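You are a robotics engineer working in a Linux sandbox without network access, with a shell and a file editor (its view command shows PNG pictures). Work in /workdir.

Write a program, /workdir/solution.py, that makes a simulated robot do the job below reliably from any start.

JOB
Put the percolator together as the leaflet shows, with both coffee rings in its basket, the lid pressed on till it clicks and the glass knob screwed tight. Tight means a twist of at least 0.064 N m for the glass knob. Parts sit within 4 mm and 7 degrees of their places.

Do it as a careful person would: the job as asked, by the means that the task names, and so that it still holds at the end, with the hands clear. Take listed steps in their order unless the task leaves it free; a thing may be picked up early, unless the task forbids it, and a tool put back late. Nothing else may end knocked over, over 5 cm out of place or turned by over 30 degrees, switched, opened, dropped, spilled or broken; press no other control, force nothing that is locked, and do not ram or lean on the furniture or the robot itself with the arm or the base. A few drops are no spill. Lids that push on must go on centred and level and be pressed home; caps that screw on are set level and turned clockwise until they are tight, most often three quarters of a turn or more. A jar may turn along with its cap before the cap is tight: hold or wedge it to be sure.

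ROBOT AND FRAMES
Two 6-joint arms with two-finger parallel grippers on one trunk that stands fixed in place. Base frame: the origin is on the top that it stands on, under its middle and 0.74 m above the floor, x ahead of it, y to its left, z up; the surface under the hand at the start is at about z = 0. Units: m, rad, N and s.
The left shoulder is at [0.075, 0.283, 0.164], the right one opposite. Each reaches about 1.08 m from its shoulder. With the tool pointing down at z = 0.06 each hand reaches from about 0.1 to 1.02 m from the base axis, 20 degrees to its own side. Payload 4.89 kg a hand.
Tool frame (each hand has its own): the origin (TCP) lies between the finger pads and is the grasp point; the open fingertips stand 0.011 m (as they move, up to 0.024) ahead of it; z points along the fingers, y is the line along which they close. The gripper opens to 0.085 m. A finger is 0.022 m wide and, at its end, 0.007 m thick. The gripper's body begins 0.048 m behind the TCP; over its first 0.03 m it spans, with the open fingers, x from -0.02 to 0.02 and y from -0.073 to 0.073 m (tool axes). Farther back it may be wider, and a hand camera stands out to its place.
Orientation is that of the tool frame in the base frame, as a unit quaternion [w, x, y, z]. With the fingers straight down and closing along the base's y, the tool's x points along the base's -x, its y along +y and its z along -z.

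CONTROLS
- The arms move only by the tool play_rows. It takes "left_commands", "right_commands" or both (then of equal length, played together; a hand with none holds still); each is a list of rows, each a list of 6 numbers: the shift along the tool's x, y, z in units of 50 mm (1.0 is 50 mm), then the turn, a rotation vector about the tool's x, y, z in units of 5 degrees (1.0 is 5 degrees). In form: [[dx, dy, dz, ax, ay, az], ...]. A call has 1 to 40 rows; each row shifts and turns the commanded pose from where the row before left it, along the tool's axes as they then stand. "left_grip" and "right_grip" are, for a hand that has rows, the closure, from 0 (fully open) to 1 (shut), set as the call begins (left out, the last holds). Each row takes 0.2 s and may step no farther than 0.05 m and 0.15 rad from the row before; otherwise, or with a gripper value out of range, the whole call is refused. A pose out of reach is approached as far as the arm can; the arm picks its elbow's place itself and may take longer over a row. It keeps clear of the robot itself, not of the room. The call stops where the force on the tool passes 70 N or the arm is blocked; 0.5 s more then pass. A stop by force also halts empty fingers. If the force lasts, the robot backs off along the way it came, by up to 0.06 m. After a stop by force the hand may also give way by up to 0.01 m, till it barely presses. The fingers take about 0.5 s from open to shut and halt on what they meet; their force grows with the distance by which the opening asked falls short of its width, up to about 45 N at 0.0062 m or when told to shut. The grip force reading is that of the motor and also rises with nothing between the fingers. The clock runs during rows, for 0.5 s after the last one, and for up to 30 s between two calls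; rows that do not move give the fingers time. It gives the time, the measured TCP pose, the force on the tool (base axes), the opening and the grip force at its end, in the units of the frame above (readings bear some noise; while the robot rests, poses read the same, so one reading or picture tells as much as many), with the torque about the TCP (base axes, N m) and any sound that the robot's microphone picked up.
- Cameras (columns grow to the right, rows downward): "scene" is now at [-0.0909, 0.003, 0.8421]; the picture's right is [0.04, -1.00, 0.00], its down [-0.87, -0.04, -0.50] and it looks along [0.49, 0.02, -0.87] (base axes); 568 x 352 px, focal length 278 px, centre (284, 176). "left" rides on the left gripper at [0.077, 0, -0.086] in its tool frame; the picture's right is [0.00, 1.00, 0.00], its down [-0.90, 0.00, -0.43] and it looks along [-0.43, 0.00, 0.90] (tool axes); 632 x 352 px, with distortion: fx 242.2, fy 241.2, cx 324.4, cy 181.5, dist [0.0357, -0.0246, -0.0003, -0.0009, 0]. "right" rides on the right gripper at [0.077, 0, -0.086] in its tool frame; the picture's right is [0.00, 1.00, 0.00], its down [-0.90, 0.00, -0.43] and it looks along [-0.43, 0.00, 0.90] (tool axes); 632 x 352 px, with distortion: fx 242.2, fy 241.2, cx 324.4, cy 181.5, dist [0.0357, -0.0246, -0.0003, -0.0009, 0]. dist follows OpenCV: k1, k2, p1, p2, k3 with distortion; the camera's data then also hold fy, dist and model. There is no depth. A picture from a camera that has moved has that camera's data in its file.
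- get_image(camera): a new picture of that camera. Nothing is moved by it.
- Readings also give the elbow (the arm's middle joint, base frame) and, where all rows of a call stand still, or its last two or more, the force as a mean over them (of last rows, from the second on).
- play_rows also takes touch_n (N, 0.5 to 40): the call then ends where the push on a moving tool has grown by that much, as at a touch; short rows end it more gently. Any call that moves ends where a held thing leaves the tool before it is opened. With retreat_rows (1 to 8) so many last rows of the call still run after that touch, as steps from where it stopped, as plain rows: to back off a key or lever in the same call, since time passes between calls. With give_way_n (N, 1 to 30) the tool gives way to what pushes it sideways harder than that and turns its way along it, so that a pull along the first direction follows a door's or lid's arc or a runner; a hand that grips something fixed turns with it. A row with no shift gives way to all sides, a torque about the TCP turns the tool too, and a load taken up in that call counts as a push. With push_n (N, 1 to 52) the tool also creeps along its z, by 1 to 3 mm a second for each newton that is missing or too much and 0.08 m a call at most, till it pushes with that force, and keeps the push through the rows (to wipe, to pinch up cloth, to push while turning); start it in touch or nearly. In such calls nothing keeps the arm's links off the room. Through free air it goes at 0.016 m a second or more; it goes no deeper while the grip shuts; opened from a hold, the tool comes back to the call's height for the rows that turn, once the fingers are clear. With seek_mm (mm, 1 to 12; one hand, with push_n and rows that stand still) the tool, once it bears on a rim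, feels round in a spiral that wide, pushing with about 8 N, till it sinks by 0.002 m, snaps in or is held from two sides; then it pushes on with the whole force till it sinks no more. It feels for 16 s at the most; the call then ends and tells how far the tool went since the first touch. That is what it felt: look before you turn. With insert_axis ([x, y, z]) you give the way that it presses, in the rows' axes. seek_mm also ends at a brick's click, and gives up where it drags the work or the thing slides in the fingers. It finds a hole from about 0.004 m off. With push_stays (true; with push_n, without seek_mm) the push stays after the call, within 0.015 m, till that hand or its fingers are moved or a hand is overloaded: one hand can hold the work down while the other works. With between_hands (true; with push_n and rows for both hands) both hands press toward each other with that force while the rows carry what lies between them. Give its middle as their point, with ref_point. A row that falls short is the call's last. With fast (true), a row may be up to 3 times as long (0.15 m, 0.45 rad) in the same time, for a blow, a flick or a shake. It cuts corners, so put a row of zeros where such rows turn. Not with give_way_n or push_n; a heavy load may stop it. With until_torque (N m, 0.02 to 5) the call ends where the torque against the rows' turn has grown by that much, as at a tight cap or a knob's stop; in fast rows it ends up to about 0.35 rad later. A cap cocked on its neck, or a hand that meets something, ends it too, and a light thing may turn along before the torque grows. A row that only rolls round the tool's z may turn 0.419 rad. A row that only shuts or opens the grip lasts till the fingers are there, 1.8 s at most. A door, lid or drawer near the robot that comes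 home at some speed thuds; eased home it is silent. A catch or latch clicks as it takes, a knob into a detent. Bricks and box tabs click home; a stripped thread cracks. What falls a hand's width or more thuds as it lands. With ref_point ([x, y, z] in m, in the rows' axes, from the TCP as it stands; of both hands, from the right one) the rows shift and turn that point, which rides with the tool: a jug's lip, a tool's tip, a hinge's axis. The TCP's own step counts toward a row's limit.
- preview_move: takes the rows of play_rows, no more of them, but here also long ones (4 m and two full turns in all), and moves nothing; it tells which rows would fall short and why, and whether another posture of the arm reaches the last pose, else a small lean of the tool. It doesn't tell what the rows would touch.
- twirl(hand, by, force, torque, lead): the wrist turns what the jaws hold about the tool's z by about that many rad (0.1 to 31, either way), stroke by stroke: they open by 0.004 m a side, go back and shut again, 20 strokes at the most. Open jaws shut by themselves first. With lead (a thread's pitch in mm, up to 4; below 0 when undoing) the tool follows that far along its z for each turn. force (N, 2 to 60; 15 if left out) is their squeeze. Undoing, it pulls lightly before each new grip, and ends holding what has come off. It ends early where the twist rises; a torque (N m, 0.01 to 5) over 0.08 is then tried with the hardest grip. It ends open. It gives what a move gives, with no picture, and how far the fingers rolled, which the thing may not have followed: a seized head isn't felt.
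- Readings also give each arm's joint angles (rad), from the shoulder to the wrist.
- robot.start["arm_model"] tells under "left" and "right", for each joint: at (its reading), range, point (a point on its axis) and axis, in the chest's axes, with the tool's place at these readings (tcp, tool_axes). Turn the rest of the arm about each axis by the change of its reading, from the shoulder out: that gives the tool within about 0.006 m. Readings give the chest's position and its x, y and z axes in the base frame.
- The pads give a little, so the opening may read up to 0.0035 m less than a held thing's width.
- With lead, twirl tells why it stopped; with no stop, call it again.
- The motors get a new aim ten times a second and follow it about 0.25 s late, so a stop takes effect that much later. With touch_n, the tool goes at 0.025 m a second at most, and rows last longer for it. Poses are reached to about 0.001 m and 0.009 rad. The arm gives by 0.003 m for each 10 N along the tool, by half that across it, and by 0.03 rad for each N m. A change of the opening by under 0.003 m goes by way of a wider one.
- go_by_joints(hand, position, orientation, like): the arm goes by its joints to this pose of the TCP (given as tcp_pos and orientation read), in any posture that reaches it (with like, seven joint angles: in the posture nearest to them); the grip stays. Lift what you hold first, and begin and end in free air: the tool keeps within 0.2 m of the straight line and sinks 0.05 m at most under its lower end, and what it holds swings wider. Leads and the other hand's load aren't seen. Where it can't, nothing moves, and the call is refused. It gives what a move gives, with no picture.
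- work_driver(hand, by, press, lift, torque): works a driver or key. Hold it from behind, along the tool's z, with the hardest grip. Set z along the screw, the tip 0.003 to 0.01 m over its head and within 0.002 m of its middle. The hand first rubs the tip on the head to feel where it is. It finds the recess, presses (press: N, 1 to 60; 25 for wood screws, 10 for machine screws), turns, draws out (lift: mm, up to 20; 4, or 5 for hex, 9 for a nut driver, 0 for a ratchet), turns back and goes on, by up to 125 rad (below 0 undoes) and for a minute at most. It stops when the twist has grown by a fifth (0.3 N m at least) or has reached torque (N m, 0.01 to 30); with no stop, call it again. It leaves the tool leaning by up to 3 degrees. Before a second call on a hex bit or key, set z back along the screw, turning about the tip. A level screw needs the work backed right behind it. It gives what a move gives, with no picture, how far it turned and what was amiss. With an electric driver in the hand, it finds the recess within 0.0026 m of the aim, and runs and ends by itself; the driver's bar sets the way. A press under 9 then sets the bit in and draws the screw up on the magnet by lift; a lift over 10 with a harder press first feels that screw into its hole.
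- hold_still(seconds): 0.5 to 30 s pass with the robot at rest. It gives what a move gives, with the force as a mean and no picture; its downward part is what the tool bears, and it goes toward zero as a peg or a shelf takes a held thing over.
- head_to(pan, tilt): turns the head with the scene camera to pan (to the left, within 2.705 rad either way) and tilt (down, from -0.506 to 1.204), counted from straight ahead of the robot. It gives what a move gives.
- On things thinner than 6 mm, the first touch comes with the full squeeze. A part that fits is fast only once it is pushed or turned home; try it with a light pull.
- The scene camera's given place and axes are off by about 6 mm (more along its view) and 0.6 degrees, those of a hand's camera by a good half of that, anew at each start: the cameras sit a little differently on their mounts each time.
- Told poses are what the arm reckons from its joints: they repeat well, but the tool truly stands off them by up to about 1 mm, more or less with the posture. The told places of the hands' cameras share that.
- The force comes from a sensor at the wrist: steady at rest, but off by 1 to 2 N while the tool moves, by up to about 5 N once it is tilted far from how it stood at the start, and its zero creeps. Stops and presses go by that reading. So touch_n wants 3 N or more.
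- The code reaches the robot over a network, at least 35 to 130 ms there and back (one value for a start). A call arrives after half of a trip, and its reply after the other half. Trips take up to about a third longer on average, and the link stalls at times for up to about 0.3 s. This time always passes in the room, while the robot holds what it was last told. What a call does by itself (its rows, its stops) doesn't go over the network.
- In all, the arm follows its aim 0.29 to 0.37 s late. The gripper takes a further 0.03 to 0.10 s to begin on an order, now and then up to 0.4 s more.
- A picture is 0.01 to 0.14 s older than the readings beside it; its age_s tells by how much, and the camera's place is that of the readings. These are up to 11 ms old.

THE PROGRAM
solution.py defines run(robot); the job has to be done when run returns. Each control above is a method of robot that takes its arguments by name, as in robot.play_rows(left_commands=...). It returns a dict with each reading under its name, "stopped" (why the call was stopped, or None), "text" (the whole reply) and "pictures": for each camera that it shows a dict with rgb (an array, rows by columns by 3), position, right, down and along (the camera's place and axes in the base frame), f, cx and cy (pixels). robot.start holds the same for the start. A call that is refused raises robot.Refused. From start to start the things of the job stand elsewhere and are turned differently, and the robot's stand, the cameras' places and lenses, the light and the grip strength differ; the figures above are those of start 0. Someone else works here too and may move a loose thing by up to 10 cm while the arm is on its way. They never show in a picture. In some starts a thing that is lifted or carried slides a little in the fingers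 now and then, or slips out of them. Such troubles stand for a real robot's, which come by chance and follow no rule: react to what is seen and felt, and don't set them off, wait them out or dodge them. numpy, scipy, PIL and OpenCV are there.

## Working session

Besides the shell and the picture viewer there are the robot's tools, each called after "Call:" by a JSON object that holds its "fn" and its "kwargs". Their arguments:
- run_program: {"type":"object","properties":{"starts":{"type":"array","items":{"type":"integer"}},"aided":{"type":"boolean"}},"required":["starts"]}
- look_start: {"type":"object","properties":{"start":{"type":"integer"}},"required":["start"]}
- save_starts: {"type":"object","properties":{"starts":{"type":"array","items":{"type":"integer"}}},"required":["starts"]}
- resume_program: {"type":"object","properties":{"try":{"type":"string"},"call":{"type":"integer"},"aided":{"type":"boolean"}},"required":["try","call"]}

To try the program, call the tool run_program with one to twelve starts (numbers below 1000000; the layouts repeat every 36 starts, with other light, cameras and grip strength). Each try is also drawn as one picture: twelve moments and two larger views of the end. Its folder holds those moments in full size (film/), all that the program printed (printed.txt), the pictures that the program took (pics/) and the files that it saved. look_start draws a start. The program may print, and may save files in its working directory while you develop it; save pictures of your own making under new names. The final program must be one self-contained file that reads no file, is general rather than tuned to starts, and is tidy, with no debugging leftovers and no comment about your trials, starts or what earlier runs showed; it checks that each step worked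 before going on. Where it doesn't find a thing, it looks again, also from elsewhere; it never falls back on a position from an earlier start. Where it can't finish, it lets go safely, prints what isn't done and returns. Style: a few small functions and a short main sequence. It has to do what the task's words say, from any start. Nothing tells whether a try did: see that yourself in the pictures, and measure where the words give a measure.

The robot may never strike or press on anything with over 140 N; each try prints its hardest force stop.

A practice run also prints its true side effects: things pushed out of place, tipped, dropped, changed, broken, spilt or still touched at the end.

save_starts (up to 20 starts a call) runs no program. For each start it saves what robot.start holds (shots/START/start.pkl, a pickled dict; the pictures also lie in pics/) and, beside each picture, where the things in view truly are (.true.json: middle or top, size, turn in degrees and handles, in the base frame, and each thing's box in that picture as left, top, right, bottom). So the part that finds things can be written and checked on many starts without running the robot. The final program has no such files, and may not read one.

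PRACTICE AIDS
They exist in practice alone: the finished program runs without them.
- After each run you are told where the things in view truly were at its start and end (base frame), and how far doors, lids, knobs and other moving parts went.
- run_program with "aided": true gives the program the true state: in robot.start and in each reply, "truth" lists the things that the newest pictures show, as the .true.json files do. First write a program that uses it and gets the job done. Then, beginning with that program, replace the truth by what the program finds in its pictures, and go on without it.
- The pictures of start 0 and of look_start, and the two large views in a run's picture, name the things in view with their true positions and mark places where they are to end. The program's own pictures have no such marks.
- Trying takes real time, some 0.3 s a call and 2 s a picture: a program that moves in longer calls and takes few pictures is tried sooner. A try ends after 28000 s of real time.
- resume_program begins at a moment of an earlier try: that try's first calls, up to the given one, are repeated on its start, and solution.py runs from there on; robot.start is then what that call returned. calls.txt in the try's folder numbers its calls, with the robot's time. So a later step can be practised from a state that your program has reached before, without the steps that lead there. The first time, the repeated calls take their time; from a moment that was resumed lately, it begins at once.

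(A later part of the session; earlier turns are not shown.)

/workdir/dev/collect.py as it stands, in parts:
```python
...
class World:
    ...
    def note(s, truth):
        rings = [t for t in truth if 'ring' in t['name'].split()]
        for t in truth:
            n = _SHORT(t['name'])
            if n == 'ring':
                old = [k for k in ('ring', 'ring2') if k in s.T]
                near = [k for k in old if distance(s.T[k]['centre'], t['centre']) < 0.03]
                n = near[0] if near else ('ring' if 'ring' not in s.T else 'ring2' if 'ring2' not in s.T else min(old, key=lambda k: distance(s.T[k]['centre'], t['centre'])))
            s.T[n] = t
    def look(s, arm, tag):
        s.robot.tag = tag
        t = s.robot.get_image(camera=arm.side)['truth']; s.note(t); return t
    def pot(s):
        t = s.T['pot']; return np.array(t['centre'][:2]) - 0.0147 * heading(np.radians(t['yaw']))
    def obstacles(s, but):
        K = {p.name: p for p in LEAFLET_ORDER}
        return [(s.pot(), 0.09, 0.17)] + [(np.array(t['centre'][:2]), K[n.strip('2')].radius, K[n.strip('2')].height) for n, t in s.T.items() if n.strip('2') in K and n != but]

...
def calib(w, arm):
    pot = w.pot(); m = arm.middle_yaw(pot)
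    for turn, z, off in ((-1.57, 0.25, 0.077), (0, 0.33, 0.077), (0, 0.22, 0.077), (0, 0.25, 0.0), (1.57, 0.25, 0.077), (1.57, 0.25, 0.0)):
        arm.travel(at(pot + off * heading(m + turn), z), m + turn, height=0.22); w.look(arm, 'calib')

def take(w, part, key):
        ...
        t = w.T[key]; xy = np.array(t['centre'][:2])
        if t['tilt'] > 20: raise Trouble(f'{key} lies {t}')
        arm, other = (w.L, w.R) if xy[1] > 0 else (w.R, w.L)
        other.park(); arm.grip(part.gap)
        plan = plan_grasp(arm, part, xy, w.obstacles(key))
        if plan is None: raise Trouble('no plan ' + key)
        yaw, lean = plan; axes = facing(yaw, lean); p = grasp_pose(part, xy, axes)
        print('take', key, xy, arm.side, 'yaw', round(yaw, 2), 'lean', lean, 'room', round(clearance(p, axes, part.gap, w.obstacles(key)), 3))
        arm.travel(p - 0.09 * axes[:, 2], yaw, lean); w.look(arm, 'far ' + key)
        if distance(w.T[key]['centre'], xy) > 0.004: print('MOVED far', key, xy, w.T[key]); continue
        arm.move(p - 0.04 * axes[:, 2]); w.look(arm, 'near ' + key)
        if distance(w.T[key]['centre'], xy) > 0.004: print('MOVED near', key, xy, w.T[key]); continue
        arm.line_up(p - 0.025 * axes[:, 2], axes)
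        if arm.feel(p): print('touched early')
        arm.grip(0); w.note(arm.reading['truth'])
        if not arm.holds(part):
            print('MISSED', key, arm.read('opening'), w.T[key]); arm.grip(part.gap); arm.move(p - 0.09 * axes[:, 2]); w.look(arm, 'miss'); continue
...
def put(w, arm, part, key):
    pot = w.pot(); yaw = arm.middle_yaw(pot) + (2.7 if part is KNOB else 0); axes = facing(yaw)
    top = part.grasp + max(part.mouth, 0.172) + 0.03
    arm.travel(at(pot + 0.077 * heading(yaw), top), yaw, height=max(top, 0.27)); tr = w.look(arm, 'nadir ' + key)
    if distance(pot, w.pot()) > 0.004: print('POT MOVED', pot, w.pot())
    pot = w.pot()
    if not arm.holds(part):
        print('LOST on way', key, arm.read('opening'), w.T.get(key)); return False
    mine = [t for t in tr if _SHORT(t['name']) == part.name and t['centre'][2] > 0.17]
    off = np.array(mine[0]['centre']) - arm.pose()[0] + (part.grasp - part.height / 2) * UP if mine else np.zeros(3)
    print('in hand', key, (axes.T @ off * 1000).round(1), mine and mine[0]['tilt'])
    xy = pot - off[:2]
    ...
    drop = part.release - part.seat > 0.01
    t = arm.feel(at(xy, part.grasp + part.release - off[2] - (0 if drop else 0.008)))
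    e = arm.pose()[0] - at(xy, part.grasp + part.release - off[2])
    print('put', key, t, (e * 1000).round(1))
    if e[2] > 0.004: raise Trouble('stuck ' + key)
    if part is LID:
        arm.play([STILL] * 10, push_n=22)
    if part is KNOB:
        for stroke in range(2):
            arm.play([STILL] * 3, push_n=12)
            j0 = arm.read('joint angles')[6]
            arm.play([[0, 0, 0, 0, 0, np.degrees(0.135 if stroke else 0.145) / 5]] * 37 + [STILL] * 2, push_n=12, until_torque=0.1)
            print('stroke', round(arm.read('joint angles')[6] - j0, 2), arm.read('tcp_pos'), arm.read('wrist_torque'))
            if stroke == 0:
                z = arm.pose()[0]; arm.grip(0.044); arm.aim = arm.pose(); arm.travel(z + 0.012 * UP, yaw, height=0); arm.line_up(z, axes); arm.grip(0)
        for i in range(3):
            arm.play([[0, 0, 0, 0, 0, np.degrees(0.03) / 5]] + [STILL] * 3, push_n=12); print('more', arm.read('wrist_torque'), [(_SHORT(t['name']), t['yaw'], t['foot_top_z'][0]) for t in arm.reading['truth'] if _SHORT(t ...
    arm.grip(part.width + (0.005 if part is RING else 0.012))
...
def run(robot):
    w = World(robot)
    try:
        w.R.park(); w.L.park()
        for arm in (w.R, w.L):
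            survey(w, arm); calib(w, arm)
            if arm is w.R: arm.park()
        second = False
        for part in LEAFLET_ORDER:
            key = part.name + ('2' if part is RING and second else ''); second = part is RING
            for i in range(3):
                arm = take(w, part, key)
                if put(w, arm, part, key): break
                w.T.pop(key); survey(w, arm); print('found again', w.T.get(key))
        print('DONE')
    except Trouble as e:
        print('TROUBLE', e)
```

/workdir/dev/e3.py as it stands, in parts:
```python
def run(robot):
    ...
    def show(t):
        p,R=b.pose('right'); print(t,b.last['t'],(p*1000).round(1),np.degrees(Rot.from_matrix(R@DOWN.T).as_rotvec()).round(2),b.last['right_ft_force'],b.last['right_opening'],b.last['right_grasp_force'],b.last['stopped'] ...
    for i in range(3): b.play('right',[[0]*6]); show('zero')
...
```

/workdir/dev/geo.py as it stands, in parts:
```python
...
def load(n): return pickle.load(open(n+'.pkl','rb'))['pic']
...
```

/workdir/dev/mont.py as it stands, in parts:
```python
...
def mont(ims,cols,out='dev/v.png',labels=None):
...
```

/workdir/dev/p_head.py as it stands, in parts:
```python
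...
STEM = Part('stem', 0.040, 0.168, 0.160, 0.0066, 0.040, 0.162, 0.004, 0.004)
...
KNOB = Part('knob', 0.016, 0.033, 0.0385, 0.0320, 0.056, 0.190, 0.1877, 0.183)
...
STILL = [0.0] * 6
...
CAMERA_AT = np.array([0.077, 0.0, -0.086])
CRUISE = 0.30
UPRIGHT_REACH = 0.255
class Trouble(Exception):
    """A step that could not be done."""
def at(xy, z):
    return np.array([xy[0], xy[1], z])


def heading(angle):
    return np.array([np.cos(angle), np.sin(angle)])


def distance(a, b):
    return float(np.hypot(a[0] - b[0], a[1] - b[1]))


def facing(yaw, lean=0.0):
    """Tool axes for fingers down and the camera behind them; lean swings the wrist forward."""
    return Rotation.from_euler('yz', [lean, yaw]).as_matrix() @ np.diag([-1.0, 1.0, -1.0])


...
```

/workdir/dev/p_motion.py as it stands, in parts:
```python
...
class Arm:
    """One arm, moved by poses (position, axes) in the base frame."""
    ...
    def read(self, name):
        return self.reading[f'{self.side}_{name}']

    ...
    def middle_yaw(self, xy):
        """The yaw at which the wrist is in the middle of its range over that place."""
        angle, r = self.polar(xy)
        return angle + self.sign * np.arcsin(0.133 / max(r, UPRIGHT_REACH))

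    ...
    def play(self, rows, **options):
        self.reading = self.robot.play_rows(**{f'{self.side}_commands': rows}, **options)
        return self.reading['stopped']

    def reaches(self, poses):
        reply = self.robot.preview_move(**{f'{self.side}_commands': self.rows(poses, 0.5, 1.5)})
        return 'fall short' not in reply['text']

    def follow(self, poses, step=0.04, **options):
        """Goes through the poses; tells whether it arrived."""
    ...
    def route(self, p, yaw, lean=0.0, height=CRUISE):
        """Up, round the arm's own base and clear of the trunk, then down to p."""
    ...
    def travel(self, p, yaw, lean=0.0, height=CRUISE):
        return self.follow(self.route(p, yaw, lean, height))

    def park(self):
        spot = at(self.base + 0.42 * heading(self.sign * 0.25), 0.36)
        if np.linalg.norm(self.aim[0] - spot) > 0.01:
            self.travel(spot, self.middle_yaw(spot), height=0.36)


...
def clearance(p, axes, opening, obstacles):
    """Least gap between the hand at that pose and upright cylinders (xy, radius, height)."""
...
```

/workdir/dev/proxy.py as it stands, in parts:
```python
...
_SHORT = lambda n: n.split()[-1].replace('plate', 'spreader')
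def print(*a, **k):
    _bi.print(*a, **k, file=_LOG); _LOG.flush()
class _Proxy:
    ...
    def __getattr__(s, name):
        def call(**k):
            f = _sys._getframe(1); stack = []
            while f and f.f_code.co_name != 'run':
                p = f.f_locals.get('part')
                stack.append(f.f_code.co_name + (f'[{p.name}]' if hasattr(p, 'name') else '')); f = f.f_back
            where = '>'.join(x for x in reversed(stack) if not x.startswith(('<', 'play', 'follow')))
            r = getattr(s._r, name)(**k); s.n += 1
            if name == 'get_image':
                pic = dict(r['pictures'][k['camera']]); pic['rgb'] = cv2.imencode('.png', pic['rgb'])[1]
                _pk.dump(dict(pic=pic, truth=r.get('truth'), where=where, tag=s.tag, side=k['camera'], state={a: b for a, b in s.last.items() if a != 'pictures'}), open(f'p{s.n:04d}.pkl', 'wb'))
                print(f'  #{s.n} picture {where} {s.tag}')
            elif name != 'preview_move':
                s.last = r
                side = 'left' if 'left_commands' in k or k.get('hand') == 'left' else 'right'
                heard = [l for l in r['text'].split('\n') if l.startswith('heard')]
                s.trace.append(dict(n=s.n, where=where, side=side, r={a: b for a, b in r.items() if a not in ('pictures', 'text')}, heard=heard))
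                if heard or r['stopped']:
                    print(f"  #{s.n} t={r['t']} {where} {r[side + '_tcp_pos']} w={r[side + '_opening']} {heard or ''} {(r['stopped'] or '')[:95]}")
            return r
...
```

View /workdir/start0/pics/000_scene.png

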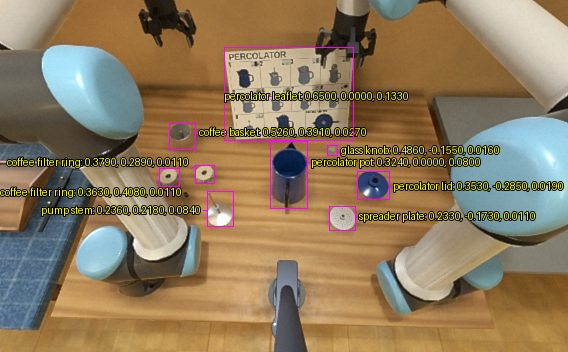

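```bash
cd /workdir; cat > dev/data.py <<'E'
import pickle,glob,cv2,numpy as np,sys
sys.path.insert(0,'/workdir/dev')
def loadp(f):
    d=pickle.load(open(f,'rb')); p=d['pic']
    if p['rgb'].ndim<3: p['rgb']=cv2.imdecode(p['rgb'],1)
    d['file']=f
    return d
def pics(run,pred=lambda d:True):
    for f in sorted(glob.glob(f'/workdir/runs/{run}/p0*.pkl')+glob.glob(f'/workdir/runs/{run}/p1*.pkl')):
        d=pickle.load(open(f,'rb'))
        if pred(d): yield loadp(f)
def bgr(d): return d['pic']['rgb'][...,::-1].copy()
short=lambda n: n.split()[-1].replace('plate','spreader')
E
python - <<'E'
import sys; sys.path.insert(0,'dev')
from data import *; from mont import mont
ds=list(pics('014_start1',lambda d:d['tag']=='survey'))
mont([bgr(d) for d in ds[:3]+ds[5:8]],2)
print({k:v for k,v in ds[0]['pic'].items() if k!='rgb'})
print(ds[0]['truth'])
E
```

```text
{'position': array([ 0.4498, -0.5363,  0.4059]), 'right': array([-9.971e-01,  7.550e-02,  1.000e-04]), 'down': array([0.0682, 0.9005, 0.4295]), 'along': array([ 0.0324,  0.4282, -0.903 ]), 'f': 242.2, 'cx': 324.4, 'cy': 181.5, 'fy': 241.2, 'dist': array([ 0.0357, -0.0246, -0.0003, -0.0009,  0.    ]), 'model': 'radial', 'age_s': 0.039}
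[{'name': 'percolator pot', 'centre': [0.309, 0.099, 0.08], 'size': [0.188, 0.125, 0.16], 'yaw': 16.0, 'tilt': 0, 'foot_top_z': [0.0, 0.16]}, {'name': 'pump stem', 'centre': [0.355, 0.255, 0.084], 'size': [0.08, 0.08, 0.168], 'yaw': 175.0, 'tilt': 0, 'foot_top_z': [0.0, 0.168]}, {'name': 'basket spring', 'centre': [0.254, 0.422, 0.01], 'size': [0.013, 0.013, 0.02], 'yaw': 63.0, 'tilt': 0, 'foot_top_z': [0.0, 0.02]}, {'name': 'coffee basket', 'centre': [0.476, 0.256, 0.027], 'size': [0.079, 0.079, 0.054], 'yaw': 22.0, 'tilt': 0, 'foot_top_z': [0.0, 0.054]}, {'name': 'coffee filter ring', 'centre': [0.432, 0.443, 0.011], 'size': [0.06, 0.057, 0.022], 'yaw': 1.0, 'tilt': 0, 'foot_top_z': [0.0, 0.022]}, {'name': 'spreader plate', 'centre': [0.181, -0.293, 0.011], 'size': [0.08, 0.08, 0.022], 'yaw': 67.0, 'tilt': 0, 'foot_top_z': [0.0, 0.022]}, {'name': 'percolator lid', 'centre': [0.368, -0.281, 0.019], 'size': [0.103, 0.103, 0.038], 'yaw': 122.0, 'tilt': 0, 'foot_top_z': [0.0, 0.038]}, {'name': 'glass knob', 'centre': [0.252, -0.159, 0.016], 'size': [0.032, 0.032, 0.032], 'yaw': -173.0, 'tilt': 0, 'foot_top_z': [0.0, 0.033]}]
```

View /workdir/dev/v.png

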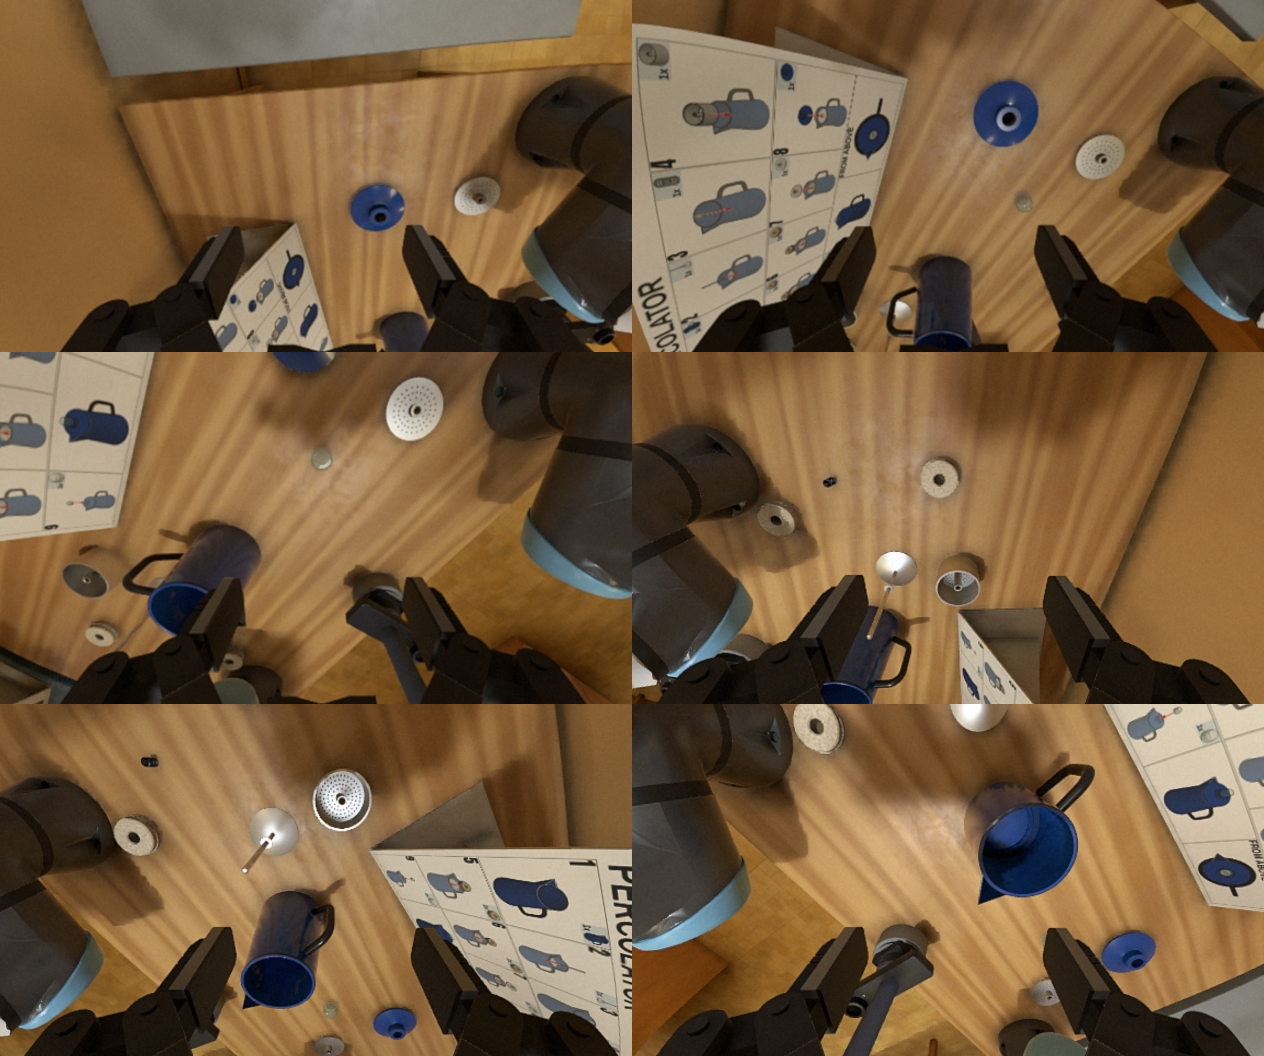

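```bash
cd /workdir; python - <<'E'
import pickle,json,glob,numpy as np
out=[]
for s in range(36):
    for f in glob.glob(f'shots/{s}/pics/*.true.json'):
        T=json.load(open(f)); T=T if isinstance(T,list) else list(T.values())[0]
        p=[t for t in T if t['name'].endswith('pot')]
        if p:
            t=p[0]; y=np.radians(t['yaw']); out.append((s,round(t['centre'][0]-.0147*np.cos(y),3),round(t['centre'][1]-.0147*np.sin(y),3),t['yaw'])); break
print([(a,float(b),float(c),d) for a,b,c,d in out])
E
cat > dev/e6.py <<'E'

import re
def run(robot):
    L,R=Arm(robot,'left'),Arm(robot,'right')
    first=True
    for ang,r,z in ((0.25,0.42,0.36),(-0.1,0.42,0.36),(-0.2,0.6,0.36),(0.3,0.28,0.36),(1.0,0.35,0.36)):
        R.travel(np.array([0.3,-0.2,0.32]),0.5)
        spot=at(L.base+r*heading(ang),z); ok=L.travel(spot,L.middle_yaw(spot),height=0.36)
        res=[]
        for x in (0.08,0.12,0.16,0.22,0.3):
            for yaw in (1.2,-1.2):
                start=np.array([max(x,0.16),-0.0,0.22])
                poses=R.route(start,yaw)+[(np.array([x,0.10,0.22]),facing(yaw))]
                rows=R.rows(poses,0.5,1.5); n=len(rows)
                keep=R.aim; R.aim=poses[-1]; rows+=R.rows([(np.array([x,0.30,0.22]),facing(yaw))],0.01001); R.aim=keep
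                t=robot.preview_move(right_commands=rows)['text']
                if first and 'short' in t: print(t[:600]); first=False
                m=re.search(r'rows? (\d+)',t)
                res.append((x,yaw,round(0.10+0.01*(int(m.group(1))-n),2) if m else 'ok', 'other' in t))
        print(ang,r,ok,L.read('elbow'),res)
E
cat dev/p_head.py dev/p_motion.py dev/e6.py > solution.py
```

```text
Traceback (most recent call last):
  File "<stdin>", line 6, in <module>
TypeError: 'float' object is not iterable
```

Call:
{"fn": "run_program", "kwargs": {"starts": [0], "aided": true}}

```text
start 0: the program ran to its end; ended at 35 s after 60 calls; force stops 0; side effects: none; picture: runs/015_start0/film.png
truly, at the start (base frame, m): percolator pot middle [0.324, 0.0, 0.08], turned 176.0 degrees; pump stem middle [0.236, 0.218, 0.084], turned -51.0 degrees; coffee basket middle [0.526, 0.391, 0.027], turned 126.0 degrees; coffee filter ring middle [0.379, 0.289, 0.011], turned -6.0 degrees; coffee filter ring middle [0.363, 0.408, 0.011], turned 131.0 degrees; spreader plate middle [0.233, -0.173, 0.011], turned 100.0 degrees; percolator lid middle [0.353, -0.285, 0.019], turned -84.0 degrees; glass knob middle [0.486, -0.155, 0.016], turned -150.0 degrees; percolator leaflet middle [0.65, 0.0, 0.133], turned -84.0 degrees
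truly, at the end (base frame, m): percolator pot middle [0.324, 0.0, 0.08], turned 176.0 degrees; pump stem middle [0.236, 0.218, 0.084], turned -51.0 degrees; basket spring middle [0.3, 0.338, 0.01], turned -118.0 degrees; coffee basket middle [0.526, 0.391, 0.027], turned 126.0 degrees; coffee filter ring middle [0.379, 0.289, 0.011], turned -6.0 degrees; coffee filter ring middle [0.363, 0.408, 0.011], turned 131.0 degrees; spreader plate middle [0.233, -0.173, 0.011], turned 100.0 degrees; percolator lid middle [0.353, -0.285, 0.019], turned -84.0 degrees; glass knob middle [0.486, -0.155, 0.016], turned -150.0 degrees; iron bar middle [0.3, 0.765, 0.012], turned -2.0 degrees; napkin holder middle [0.285, 0.945, 0.026], turned -90.0 degrees
right hand would fall short: row 12, 13, 14, 15, 16, 17, 18, 19, 20, 21, 22, 23, 24, 25, 26, 27, 28, 29 (row 12: the arm would meet the other arm; short by 0.005 m and 0.0 rad; no clear posture reaches the last pose from here)
0.25 0.42 True [-0.0147, 0.363, 0.5788] [(0.08, 1.2, 0.13, True), (0.08, -1.2, 0.13, True), (0.12, 1.2, 0.14, True), (0.12, -1.2, 0.14, True), (0.16, 1.2, 0.17, True), (0.16, -1.2, 0.16, True), (0.22, 1.2, 0.2, True), (0.22, -1.2, 0.24, True), (0.3, 1.2, 'ok', False), (0.3, -1.2, 'ok', False)]
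-0.1 0.42 True [-0.0291, 0.3931, 0.5789] [(0.08, 1.2, 0.16, True), (0.08, -1.2, 0.14, True), (0.12, 1.2, 0.17, True), (0.12, -1.2, 0.15, True), (0.16, 1.2, 0.18, True), (0.16, -1.2, 0.22, True), (0.22, 1.2, 'ok', False), (0.22, -1.2, 0.29, True), (0.3, 1.2, 'ok', False), (0.3, -1.2, 'ok', False)]
-0.2 0.6 True [0.1541, 0.4146, 0.5781] [(0.08, 1.2, 0.18, True), (0.08, -1.2, 0.17, True), (0.12, 1.2, 0.16, True), (0.12, -1.2, 0.15, True), (0.16, 1.2, 0.16, True), (0.16, -1.2, 0.16, True), (0.22, 1.2, 0.18, True), (0.22, -1.2, 0.18, True), (0.3, 1.2, 'ok', False), (0.3, -1.2, 'ok', False)]
0.3 0.28 True [-0.1, 0.246, 0.5171] [(0.08, 1.2, 0.1, True), (0.08, -1.2, 0.1, True), (0.12, 1.2, 0.1, True), (0.12, -1.2, 0.1, True), (0.16, 1.2, 0.17, True), (0.16, -1.2, 0.13, True), (0.22, 1.2, 0.2, True), (0.22, -1.2, 0.24, True), (0.3, 1.2, 'ok', False), (0.3, -1.2, 'ok', False)]
1.0 0.35 True [0.037, 0.2561, 0.5561] [(0.08, 1.2, 0.15, True), (0.08, -1.2, 0.15, True), (0.12, 1.2, 0.14, True), (0.12, -1.2, 0.14, True), (0.16, 1.2, 0.13, True), (0.16, -1.2, 0.13, True), (0.22, 1.2, 0.13, True), (0.22, -1.2, 0.13, True), (0.3, 1.2, 0.2, True), (0.3, -1.2, 0.19, True)]
```

```bash
cd /workdir; cat >> dev/data.py <<'E'
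import json
def layout(s):
    out=[]
    for f in sorted(glob.glob(f'/workdir/shots/{s}/pics/*.true.json')):
        T=json.load(open(f))
        T=T if isinstance(T,list) else [v for v in T.values() if isinstance(v,list) and v and isinstance(v[0],dict)][0] if any(isinstance(v,list) and v and isinstance(v[0],dict) for v in T.values()) else []
        for t in T:
            c=t.get('centre') or t.get('middle')
            if not any(o['name']==t['name'] and np.allclose(o['centre'],c,atol=.002) for o in out): out.append(dict(t,centre=c))
    return out
def potxy(t):
    y=np.radians(t['yaw']); return np.array(t['centre'][:2])-0.0147*np.array([np.cos(y),np.sin(y)])
E
head -c 500 shots/0/pics/000_scene.true.json; python - <<'E'
import sys; sys.path.insert(0,'dev')
from data import *
for s in range(36):
    L=layout(s); p=[t for t in L if t['name'].endswith('pot')]
    print(s, potxy(p[0]).round(3) if p else None, p and p[0]['yaw'], end=' | ')
print(set(t['name'] for s in range(36) for t in layout(s)))
E
```

```text
{"time_s": 0.0, "things": [{"name": "percolator pot", "centre": [0.324, 0.0, 0.08], "size": [0.188, 0.125, 0.16], "yaw": 176.0, "tilt": 0, "foot_top_z": [0.0, 0.16], "box": [270, 141, 307, 208]}, {"name": "pump stem", "centre": [0.236, 0.218, 0.084], "size": [0.08, 0.08, 0.168], "yaw": -51.0, "tilt": 0, "foot_top_z": [0.0, 0.168], "box": [207, 191, 233, 226]}, {"name": "coffee basket", "centre": [0.526, 0.391, 0.027], "size": [0.079, 0.079, 0.054], "yaw": 126.0, "tilt": 0, "foot_top_z": [0.0, 0.0 [ 0.339 -0.001] 176.0 | 1 [0.295 0.095] 16.0 | 2 [0.303 0.053] 15.0 | 3 [ 0.241 -0.046] 179.0 | 4 [ 0.308 -0.047] -158.0 | 5 [ 0.19  -0.114] -159.0 | 6 [ 0.267 -0.013] -165.0 | 7 [0.311 0.043] 3.0 | 8 [ 0.304 -0.053] 132.0 | 9 [0.201 0.085] 28.0 | 10 [ 0.286 -0.046] 6.0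 | 11 [ 0.39  -0.065] -166.0 | 12 [ 0.329 -0.066] 136.0 | 13 [ 0.173 -0.043] -86.0 | 14 [0.209 0.029] 59.0 | 15 [ 0.271 -0.025] 161.0 | 16 [ 0.181 -0.046] -83.0 | 17 [0.355 0.058] -92.0 | 18 [ 0.16  -0.049] 86.0 | 19 [ 0.16  -0.074] 83.0 | 20 [ 0.286 -0.127] -168.0 | 21 [ 0.135 -0.11 ] -89.0 | 22 [ 0.297 -0.006] -62.0 | 23 [0.145 0.09 ] -3.0 | 24 [0.362 0.071] 167.0 | 25 [ 0.341 -0.097] 80.0 | 26 [ 0.322 -0.036] -142.0 | 27 [ 0.209 -0.05 ] 109.0 | 28 [ 0.349 -0.029] -29.0 | 29 [0.252 0.089] 166.0 | 30 [ 0.195 -0.03 ] 163.0 | 31 [ 0.235 -0.059] -120.0 | 32 [ 0.196 -0.083] 51.0 | 33 [ 0.406 -0.038] 158.0 | 34 [ 0.228 -0.062] 22.0 | 35 [ 0.222 -0.016] -172.0 | {'coffee filter ring', 'glass knob', 'iron bar', 'percolator pot', 'spreader plate', 'pump stem', 'coffee basket', 'basket spring', 'percolator leaflet', 'napkin holder', 'percolator lid', 'holder leaflet'}
```

```bash
cd /workdir
python - <<'E'
import re
m=open('dev/p_motion.py').read()
m=m.replace("heading(self.sign * 0.25), 0.36)","heading(self.sign * -0.15), 0.36)")
m=m.replace("CRUISE","CRUISE")
open('dev/p_motion.py','w').write(m)
h=open('dev/p_head.py').read().replace("CRUISE = 0.30","CRUISE = 0.31"); open('dev/p_head.py','w').write(h)
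c=open('dev/collect.py').read()
c=c.replace("""        rings = [t for t in truth if 'ring' in t['name'].split()]
        for t in truth:
            n = _SHORT(t['name'])
""","""        for t in sorted(truth, key=lambda t: 'pot' not in t['name']):
            n = _SHORT(t['name'])
            if n != 'pot' and (t['foot_top_z'][0] > 0.03 or 'pot' in s.T and distance(s.pot(), t['centre']) < 0.05): continue
""")
c=c.replace("""        arm.travel(at(pot + off * heading(m + turn), z), m + turn, height=0.22); w.look(arm, 'calib')""",
"""        route = arm.route(at(pot + off * heading(m + turn), z), m + turn, height=0.22)
        if not arm.reaches(route): print('calib skip', arm.side, turn, z, off); continue
        if not arm.follow(route): raise Trouble('calib ' + arm.reading['text'][:300])
        w.look(arm, 'calib')""")
c=c.replace("""        arm.travel(p - 0.09 * axes[:, 2], yaw, lean); w.look(arm, 'far ' + key)""",
"""        if clearance(p, axes, part.gap, w.obstacles(key)) < 0: raise Trouble('no room')
        if not lean:
            arm.travel(at(xy + 0.077 * heading(yaw), 0.21 if part is not STEM else 0.24), yaw); w.look(arm, 'top ' + key)
            if distance(w.T[key]['centre'], xy) > 0.004: print('MOVED top', key, xy, w.T[key]); continue
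            ok = arm.follow([(at(xy, arm.aim[0][2]), axes), (p - 0.09 * axes[:, 2], axes)], step=0.02)
        else:
            ok = arm.travel(p - 0.09 * axes[:, 2], yaw, lean)
        if not ok: raise Trouble('travel ' + arm.reading['text'][:300])
        w.look(arm, 'far ' + key)""")
c=c.replace("""    pot = w.pot(); yaw = arm.middle_yaw(pot) + (2.7 if part is KNOB else 0); axes = facing(yaw)
    top = part.grasp + max(part.mouth, 0.172) + 0.03
""","""    pot = w.pot(); top = part.grasp + max(part.mouth, 0.172) + 0.03
    for turn in ((2.7, 2.3, 1.9, 1.5) if part is KNOB else (0, -0.5 * -arm.sign, 0.5 * -arm.sign, 1.0 * arm.sign, -1.0 * arm.sign)):
        yaw = arm.middle_yaw(pot) + turn; axes = facing(yaw)
        if arm.reaches(arm.route(at(pot + 0.077 * heading(yaw), top), yaw, height=max(top, 0.27)) + [(at(pot, top), axes), (at(pot, part.grasp + part.release - 0.01), axes)]): break
        print('put skip', turn)
    else: raise Trouble('no yaw')
""")
c=c.replace("""    arm.travel(at(pot + 0.077 * heading(yaw), top), yaw, height=max(top, 0.27)); tr =""","""    if not arm.travel(at(pot + 0.077 * heading(yaw), top), yaw, height=max(top, 0.27)): print('carry stopped', arm.reading['stopped'])
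    tr =""")
c=c.replace("""        for stroke in range(2):
            arm.play([STILL] * 3, push_n=12)""","""        print('sweep', [(round(t, 1), arm.reaches([(at(xy, 0.222), facing(yaw - u)) for u in np.linspace(0, t, 6)])) for t in (5.4, 4.5, 3.5)])
        for stroke in range(2):
            arm.play([STILL] * 3, push_n=12)""")
c=c.replace("""                if put(w, arm, part, key): break
                w.T.pop(key); survey""","""                if put(w, arm, part, key): w.T[key] = dict(w.T[key], centre=[9, 9 * (1 + len(key)), 0]); break
                w.T.pop(key); survey""")
c=c.replace("""near[0] if near else ('ring' if""","""near[0] if near else ('ring' if""")
open('dev/collect.py','w').write(c)
E
cat dev/p_head.py dev/p_motion.py dev/collect.py dev/proxy.py > solution.py; python -m py_compile solution.py
```

```text
(no output)
```

Call:
{"fn": "run_program", "kwargs": {"starts": [1,23,21,2], "aided": true}}

```text
start 1: the program ran to its end; ended at 520 s after 362 calls; force stops 0; side effects: none; picture: runs/016_start1/film.png
truly, at the start (base frame, m): percolator pot middle [0.309, 0.099, 0.08], turned 16.0 degrees; pump stem middle [0.355, 0.255, 0.084], turned 175.0 degrees; basket spring middle [0.254, 0.422, 0.01], turned 63.0 degrees; coffee basket middle [0.476, 0.256, 0.027], turned 22.0 degrees; coffee filter ring middle [0.432, 0.443, 0.011], turned 1.0 degrees; spreader plate middle [0.181, -0.293, 0.011], turned 67.0 degrees; percolator lid middle [0.368, -0.281, 0.019], turned 122.0 degrees; glass knob middle [0.252, -0.159, 0.016], turned -173.0 degrees; percolator leaflet middle [0.602, -0.041, 0.133], turned -84.0 degrees
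truly, at the end (base frame, m): percolator pot middle [0.309, 0.099, 0.08], turned 16.0 degrees; pump stem middle [0.295, 0.096, 0.088], turned 135.0 degrees; coffee basket middle [0.296, 0.095, 0.115], turned -9.0 degrees; coffee filter ring middle [0.295, 0.096, 0.125], turned 72.0 degrees; coffee filter ring middle [0.294, 0.096, 0.103], turned -35.0 degrees; spreader plate middle [0.295, 0.096, 0.147], turned 144.0 degrees; percolator lid middle [0.295, 0.096, 0.171], turned 173.0 degrees; glass knob middle [0.295, 0.096, 0.199], turned -137.0 degrees; percolator leaflet middle [0.602, -0.041, 0.133], turned -84.0 degrees

start 23: the program ran to its end; ended at 517 s after 383 calls; force stops 0; side effects: none; picture: runs/016_start23/film.png
truly, at the start (base frame, m): percolator pot middle [0.16, 0.089, 0.08], turned -3.0 degrees; pump stem middle [-0.004, 0.231, 0.085], turned 34.0 degrees; coffee basket middle [0.437, 0.38, 0.027], turned -142.0 degrees; coffee filter ring middle [0.229, 0.331, 0.011], turned 63.0 degrees; coffee filter ring middle [0.225, 0.438, 0.011], turned 109.0 degrees; spreader plate middle [0.296, -0.176, 0.011], turned -4.0 degrees; percolator lid middle [0.353, 0.005, 0.019], turned -103.0 degrees; percolator leaflet middle [0.59, 0.006, 0.133], turned -91.0 degrees
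truly, at the end (base frame, m): percolator pot middle [0.169, 0.081, 0.08], turned -8.0 degrees; pump stem middle [0.154, 0.083, 0.088], turned 152.0 degrees; spreader plate middle [0.155, 0.083, 0.147], turned 64.0 degrees; percolator lid middle [0.154, 0.083, 0.171], turned -161.0 degrees; glass knob middle [0.154, 0.083, 0.199], turned 146.0 degrees

start 21: the program ran to its end; ended at 486 s after 346 calls; force stops 0; side effects: none; picture: runs/016_start21/film.png
truly, at the start (base frame, m): percolator pot middle [0.135, -0.125, 0.08], turned -89.0 degrees; pump stem middle [0.211, 0.227, 0.084], turned -163.0 degrees; basket spring middle [0.277, -0.127, 0.01], turned 161.0 degrees; coffee basket middle [0.328, 0.366, 0.027], turned -18.0 degrees; coffee filter ring middle [0.219, 0.356, 0.011], turned 89.0 degrees; coffee filter ring middle [0.357, 0.065, 0.011], turned 57.0 degrees; spreader plate middle [0.233, -0.309, 0.011], turned -122.0 degrees; percolator lid middle [0.565, -0.345, 0.019], turned 24.0 degrees; glass knob middle [0.507, -0.148, 0.016], turned -151.0 degrees; percolator leaflet middle [0.649, -0.002, 0.133], turned -91.0 degrees
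truly, at the end (base frame, m): percolator pot middle [0.135, -0.123, 0.08], turned -90.0 degrees; pump stem middle [0.135, -0.108, 0.088], turned 127.0 degrees; coffee basket middle [0.135, -0.109, 0.115], turned -80.0 degrees; coffee filter ring middle [0.135, -0.108, 0.103], turned 10.0 degrees; coffee filter ring middle [0.136, -0.108, 0.125], turned -12.0 degrees; spreader plate middle [0.135, -0.108, 0.147], turned -85.0 degrees; percolator lid middle [0.136, -0.108, 0.171], turned 69.0 degrees; glass knob middle [0.136, -0.108, 0.199], turned -125.0 degrees

start 2: the program ran to its end; ended at 454 s after 327 calls; force stops 0; side effects: none; picture: runs/016_start2/film.png
truly, at the start (base frame, m): percolator pot middle [0.317, 0.057, 0.08], turned 15.0 degrees; pump stem middle [0.327, 0.212, 0.084], turned -165.0 degrees; basket spring middle [0.413, 0.363, 0.01], turned 135.0 degrees; coffee basket middle [0.374, 0.496, 0.027], turned 157.0 degrees; coffee filter ring middle [0.342, 0.334, 0.011], turned 50.0 degrees; coffee filter ring middle [0.25, 0.313, 0.011], turned 175.0 degrees; spreader plate middle [0.121, 0.175, 0.011], turned 163.0 degrees; percolator lid middle [0.153, -0.203, 0.019], turned -126.0 degrees; glass knob middle [0.173, 0.005, 0.016], turned -61.0 degrees; percolator leaflet middle [0.599, 0.19, 0.133], turned -91.0 degrees; holder leaflet middle [0.549, 0.97, 0.133], turned -90.0 degrees
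truly, at the end (base frame, m): percolator pot middle [0.318, 0.057, 0.08], turned 15.0 degrees; spreader plate middle [0.305, 0.053, 0.147], turned 123.0 degrees; percolator lid middle [0.304, 0.052, 0.171], turned -79.0 degrees; glass knob middle [0.304, 0.052, 0.199], turned -125.0 degrees; percolator leaflet middle [0.599, 0.19, 0.133], turned -91.0 degrees
```

```bash
cd /workdir; for s in 1 23 21 2; do echo "== $s"; grep -v -E "picture|^take|feel>move|^put |^after" runs/016_start$s/log.txt | cut -c1-230; done
```

```text
== 1
in hand stem [-0.8  0.6 -0.1] 0
fetched True [0.347 0.38 ] [0.348, 0.38, 0.01] 0
in hand spring [ 0.5  0.2 -0.2] 0
in hand basket [0.4 0.2 0.2] 0
in hand ring [0.  0.6 0.4] 0
fetched True [0.321 0.293] [0.328, 0.29, 0.011] 0
in hand ring2 [0.2 0.5 0.3] 0
fetched True [ 0.149 -0.144] [0.148, -0.145, 0.011] 0
in hand spreader [-0.7  0.1 -0.7] 0
in hand lid [ 0.6 -0.2 -0.9] 0
  #313 t=435.9 put[lid] [0.2951, 0.0949, 0.2026] w=0.0395 ['heard: snap'] 
in hand knob [0.1 0.5 0.3] 1
sweep [(5.4, True), (4.5, True), (3.5, True)]
stroke 5.36 [0.2948, 0.0953, 0.2236] [-0.12, 0.09, 0.01]
  #356 t=511.4 put[knob] [0.2947, 0.0954, 0.2216] w=0.0319  stopped in row 31 (right hand): the torque grew by the amount asked; the commanded pose is now 
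stroke 3.9 [0.2947, 0.0954, 0.2216] [0.01, -0.12, -0.09]
more [-0.16, 0.13, 0.13] [('pot', 16.0, 0.0), ('lid', 173.0, 0.152), ('knob', -134.0, 0.183)]
more [-0.04, 0.05, 0.12] [('pot', 16.0, 0.0), ('lid', 173.0, 0.152), ('knob', -135.0, 0.183)]
more [-0.08, -0.05, 0.12] [('pot', 16.0, 0.0), ('lid', 173.0, 0.152), ('knob', -137.0, 0.183)]
DONE
== 23
fetched True [0.218 0.177] [0.218, 0.179, 0.084] 0
in hand stem [-1.4 -0.3 -0.1] 0
in hand spring [ 1.1 -0.1 -1.3] 0
in hand basket [ 0.  -0.4 -0.2] 0
fetched True [0.317 0.285] [0.317, 0.285, 0.011] 0
in hand ring [-1.2  0.1  0.4] 0
fetched True [0.348 0.451] [0.347, 0.451, 0.011] 0
in hand ring2 [ 0.  -0.2  0.5] 0
in hand spreader [ 0.3 -0.  -0.3] 0
in hand lid [0.8 0.5 3. ] 0
  #313 t=410.8 put[lid] [0.1535, 0.0812, 0.2068] w=0.038 ['heard: snap'] 
fetched True [ 0.178 -0.155] [0.178, -0.154, 0.016] 0
in hand knob [ 0.1 -0.1  0. ] 0
sweep [(5.4, True), (4.5, True), (3.5, True)]
stroke 5.36 [0.154, 0.0819, 0.2228] [-0.06, 0.31, 0.02]
  #377 t=509.8 put[knob] [0.1543, 0.0824, 0.2212] w=0.0317  stopped in row 30 (right hand): the torque grew by the amount asked; the commanded pose is now 
stroke 3.94 [0.1543, 0.0824, 0.2212] [0.0, -0.03, -0.11]
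more [-0.07, 0.03, 0.12] [('pot', -8.0, 0.0), ('lid', -161.0, 0.152), ('knob', 149.0, 0.183)]
more [-0.08, 0.07, 0.11] [('pot', -8.0, 0.0), ('lid', -161.0, 0.152), ('knob', 147.0, 0.183)]
more [-0.12, 0.06, 0.1] [('pot', -8.0, 0.0), ('lid', -161.0, 0.152), ('knob', 146.0, 0.183)]
DONE
== 21
calib skip left 0 0.22 0.077
in hand stem [-0.1  0.1 -0.5] 0
in hand spring [ 0.1  0.1 -0.5] 0
in hand basket [0.2 0.5 0.1] 0
fetched True [0.329 0.312] [0.329, 0.312, 0.011] 0
in hand ring [0.5 0.3 0.5] 0
in hand ring2 [-0.4 -0.1 -0.4] 0
touched early
fetched True [ 0.304 -0.263] [0.304, -0.263, 0.011] 0
in hand spreader [ 0.3  0.7 -0.1] 0
in hand lid [ 0.9  0.6 -0.5] 0
  #297 t=404.4 put[lid] [0.1362, -0.1093, 0.1968] w=0.04 ['heard: snap'] 
in hand knob [-1.2  0.1  0. ] 0
sweep [(5.4, True), (4.5, True), (3.5, True)]
stroke 5.37 [0.1358, -0.1089, 0.2232] [-0.05, 0.05, 0.0]
  #340 t=478.1 put[knob] [0.1353, -0.1079, 0.2218] w=0.0313  stopped in row 31 (right hand): the torque grew by the amount asked; the commanded pose is now 
stroke 3.89 [0.1353, -0.1079, 0.2218] [-0.02, -0.06, -0.09]
more [-0.11, 0.09, 0.1] [('pot', -90.0, 0.0), ('lid', 70.0, 0.152), ('knob', -122.0, 0.183)]
more [-0.15, 0.11, 0.11] [('pot', -90.0, 0.0), ('lid', 69.0, 0.152), ('knob', -123.0, 0.183)]
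more [-0.11, 0.07, 0.1] [('pot', -90.0, 0.0), ('lid', 69.0, 0.152), ('knob', -125.0, 0.183)]
DONE
== 2
in hand stem [ 0.5 -0.9 -0.6] 0
in hand spring [ 0.7 -0.3  0.5] 0
in hand basket [ 0.4 -1.1 -0.2] 0
in hand ring [ 0.6 -0.6  0.7] 0
fetched True [0.313 0.278] [0.313, 0.277, 0.011] 0
in hand ring2 [ 0.  -0.1  0. ] 0
in hand spreader [ 0.1 -0.6 -1. ] 0
in hand lid [ 0.3 -0.1 -0.6] 0
  #277 t=371.4 put[lid] [0.3033, 0.0538, 0.1974] w=0.04 ['heard: snap'] 
in hand knob [-1.2  0.6  0.9] 0
sweep [(5.4, True), (4.5, True), (3.5, True)]
stroke -5.36 [0.3044, 0.0526, 0.2238] [0.03, 0.06, 0.0]
  #321 t=446.5 put[knob] [0.3043, 0.0529, 0.2219] w=0.0316  stopped in row 31 (left hand): the torque grew by the amount asked; the commanded pose is now t
stroke -3.97 [0.3043, 0.0529, 0.2219] [0.06, 0.04, -0.11]
more [0.1, 0.1, 0.11] [('pot', 15.0, 0.0), ('lid', -78.0, 0.152), ('knob', -121.0, 0.183)]
more [0.03, 0.13, 0.12] [('pot', 15.0, 0.0), ('lid', -79.0, 0.152), ('knob', -123.0, 0.183)]
more [0.05, 0.04, 0.11] [('pot', 15.0, 0.0), ('lid', -79.0, 0.152), ('knob', -125.0, 0.183)]
DONE
```

```bash
cd /workdir; ls -la --time-style=full-iso runs/016_start{1,23,21,2}/{log.txt,p0004.pkl,film.png} | awk '{print $7,$9}'; cat > dev/tr.py <<'E'
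import sys,pickle,numpy as np
sys.path.insert(0,'/workdir/dev')
from data import *
def moves(run,name):
    tr=pickle.load(open(f'/workdir/runs/{run}/trace.pkl','rb')); last=None
    for e in tr:
        t=[t for t in e['r'].get('truth') or [] if short(t['name'])==name]
        if t:
            c=np.array(t[0]['centre'])
            if last is None or np.abs(c-last).max()>.0015:
                r=e['r']; s=e['side']; print(e['n'],e['where'],s,r[s+'_tcp_pos'],r[s+'_ft_force'],'->',c,t[0]['yaw'],t[0]['tilt']); last=c
def span(run,a,b,name=None):
    for e in pickle.load(open(f'/workdir/runs/{run}/trace.pkl','rb')):
        if a<=e['n']<=b:
            r=e['r']; s=e['side']; print(e['n'],e['where'][-34:],s[0],r[s+'_tcp_pos'],r[s+'_ft_force'],r[s+'_opening'],r[s+'_grasp_force'],(r['stopped'] or '')[:20],e['heard'] or '',[(t['centre'],t['tilt']) for t in r.get('truth') or [] if short(t['name'])==name])
if __name__=='__main__':
    if sys.argv[2].isdigit(): span(sys.argv[1],int(sys.argv[2]),int(sys.argv[3]),*sys.argv[4:])
    else: moves(sys.argv[1],sys.argv[2])
E
python dev/tr.py 016_start23 pot; python dev/tr.py 016_start21 pot;  python dev/tr.py 016_start23 292 315 lid; grep -B3 -A3 "touched early" runs/016_start21/log.txt | cut -c1-150
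```

```text
00:00:00.000000000 runs/016_start1/film.png
14:27:15.868168751 runs/016_start1/log.txt
14:17:10.046245708 runs/016_start1/p0004.pkl
00:00:00.000000000 runs/016_start2/film.png
14:25:56.556995019 runs/016_start2/log.txt
14:17:10.196999782 runs/016_start2/p0004.pkl
00:00:00.000000000 runs/016_start21/film.png
14:26:41.367621482 runs/016_start21/log.txt
14:17:10.002869193 runs/016_start21/p0004.pkl
00:00:00.000000000 runs/016_start23/film.png
14:28:41.919196857 runs/016_start23/log.txt
14:18:15.685054367 runs/016_start23/p0004.pkl
1 park>travel right [0.4751, -0.3568, 0.3595] [-0.2, 0.1, -0.1] -> [0.16  0.089 0.08 ] -3.0 0
74 take[stem] left [0.2213, 0.1731, 0.172] [-1.4, 1.8, 1.8] -> [0.168 0.08  0.08 ] -8.0 0
1 park>travel right [0.4752, -0.3571, 0.3601] [0.3, 0.7, -0.6] -> [ 0.135 -0.125  0.08 ] -89.0 0
340 put[knob] right [0.1353, -0.1079, 0.2218] [-0.6, -0.4, 0.1] -> [ 0.135 -0.123  0.08 ] -90.0 0
292 take[lid] l [0.3527, 0.0036, 0.1408] [-0.7, 0.7, 0.9] 0.0599 0.0   [([0.353, 0.005, 0.019], 0)]
294 take[lid]>move l [0.3533, 0.004, 0.0906] [-0.3, 1.7, 1.0] 0.0599 0.2   [([0.353, 0.005, 0.019], 0)]
296 take[lid]>line_up>move l [0.3533, 0.004, 0.0843] [-1.0, 0.8, 1.2] 0.0599 0.0   [([0.353, 0.005, 0.019], 0)]
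297 take[lid]>line_up>move l [0.3531, 0.0053, 0.0821] [-0.9, 0.4, 1.1] 0.0599 0.1   [([0.353, 0.005, 0.019], 0)]
298 take[lid]>line_up>move l [0.3522, 0.0049, 0.0791] [-0.9, 0.9, 1.0] 0.0599 0.1   [([0.353, 0.005, 0.019], 0)]
299 take[lid]>line_up>move l [0.3531, 0.0045, 0.0759] [-1.1, 0.0, 0.9] 0.0599 0.0   [([0.353, 0.005, 0.019], 0)]
300 take[lid]>feel>move l [0.3537, 0.0043, 0.0511] [-1.1, 0.7, 1.1] 0.0599 0.0   [([0.353, 0.005, 0.019], 0)]
301 take[lid]>grip l [0.3536, 0.0043, 0.0512] [-1.5, 0.1, 1.0] 0.0383 44.3   [([0.353, 0.004, 0.019], 0)]
302 take[lid]>move l [0.3534, 0.0047, 0.0807] [-0.8, 0.5, 0.0] 0.0383 43.6   [([0.353, 0.004, 0.048], 0)]
305 put[lid]>travel l [0.2011, 0.0211, 0.253] [-0.2, 1.1, 0.9] 0.038 43.7   [([0.201, 0.022, 0.218], 0)]
307 put[lid]>line_up>move l [0.1539, 0.081, 0.2324] [-0.9, 0.6, 0.2] 0.038 43.0   [([0.154, 0.081, 0.197], 0)]
308 put[lid]>line_up>move l [0.1541, 0.0807, 0.23] [-0.6, 1.0, 0.3] 0.038 43.5   [([0.154, 0.081, 0.195], 0)]
309 put[lid]>line_up>move l [0.154, 0.0816, 0.228] [-0.6, 0.9, 0.4] 0.038 43.6   [([0.154, 0.082, 0.192], 0)]
310 put[lid]>line_up>move l [0.1526, 0.0815, 0.2237] [-0.2, 0.9, 0.0] 0.038 43.4   [([0.152, 0.082, 0.188], 0)]
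312 put[lid]>feel>move l [0.1533, 0.0815, 0.2077] [-0.8, 0.9, 2.0] 0.038 43.3 stopped in row 6 (le  [([0.153, 0.082, 0.172], 0)]
313 put[lid] l [0.1535, 0.0812, 0.2068] [-3.3, 4.8, 22.6] 0.038 43.7  ['heard: snap'] [([0.153, 0.082, 0.171], 0)]
314 put[lid]>grip l [0.1535, 0.0813, 0.2068] [-0.3, 1.1, 1.7] 0.0524 0.0   [([0.153, 0.082, 0.171], 0)]
315 put[lid]>move l [0.1535, 0.0811, 0.2386] [-0.8, 0.9, 1.0] 0.0524 0.0   [([0.153, 0.082, 0.171], 0)]
  #228 picture take[spreader]>look far spreader
  #230 picture take[spreader]>look near spreader
  #235 t=327.6 take[spreader]>feel>move [0.2374, -0.3058, 0.0336] w=0.0383  stopped in row 7 (right hand): the force on the tool changed by as much as
touched early
  #238 picture take[spreader]>look held spreader
  #240 t=334.2 take[spreader]>feel>move [0.3083, -0.2599, 0.0351] w=0.018  stopped in row 5 (right hand): the force on the tool changed by as much as 
  #243 picture take[spreader]>look fetched spreader
```

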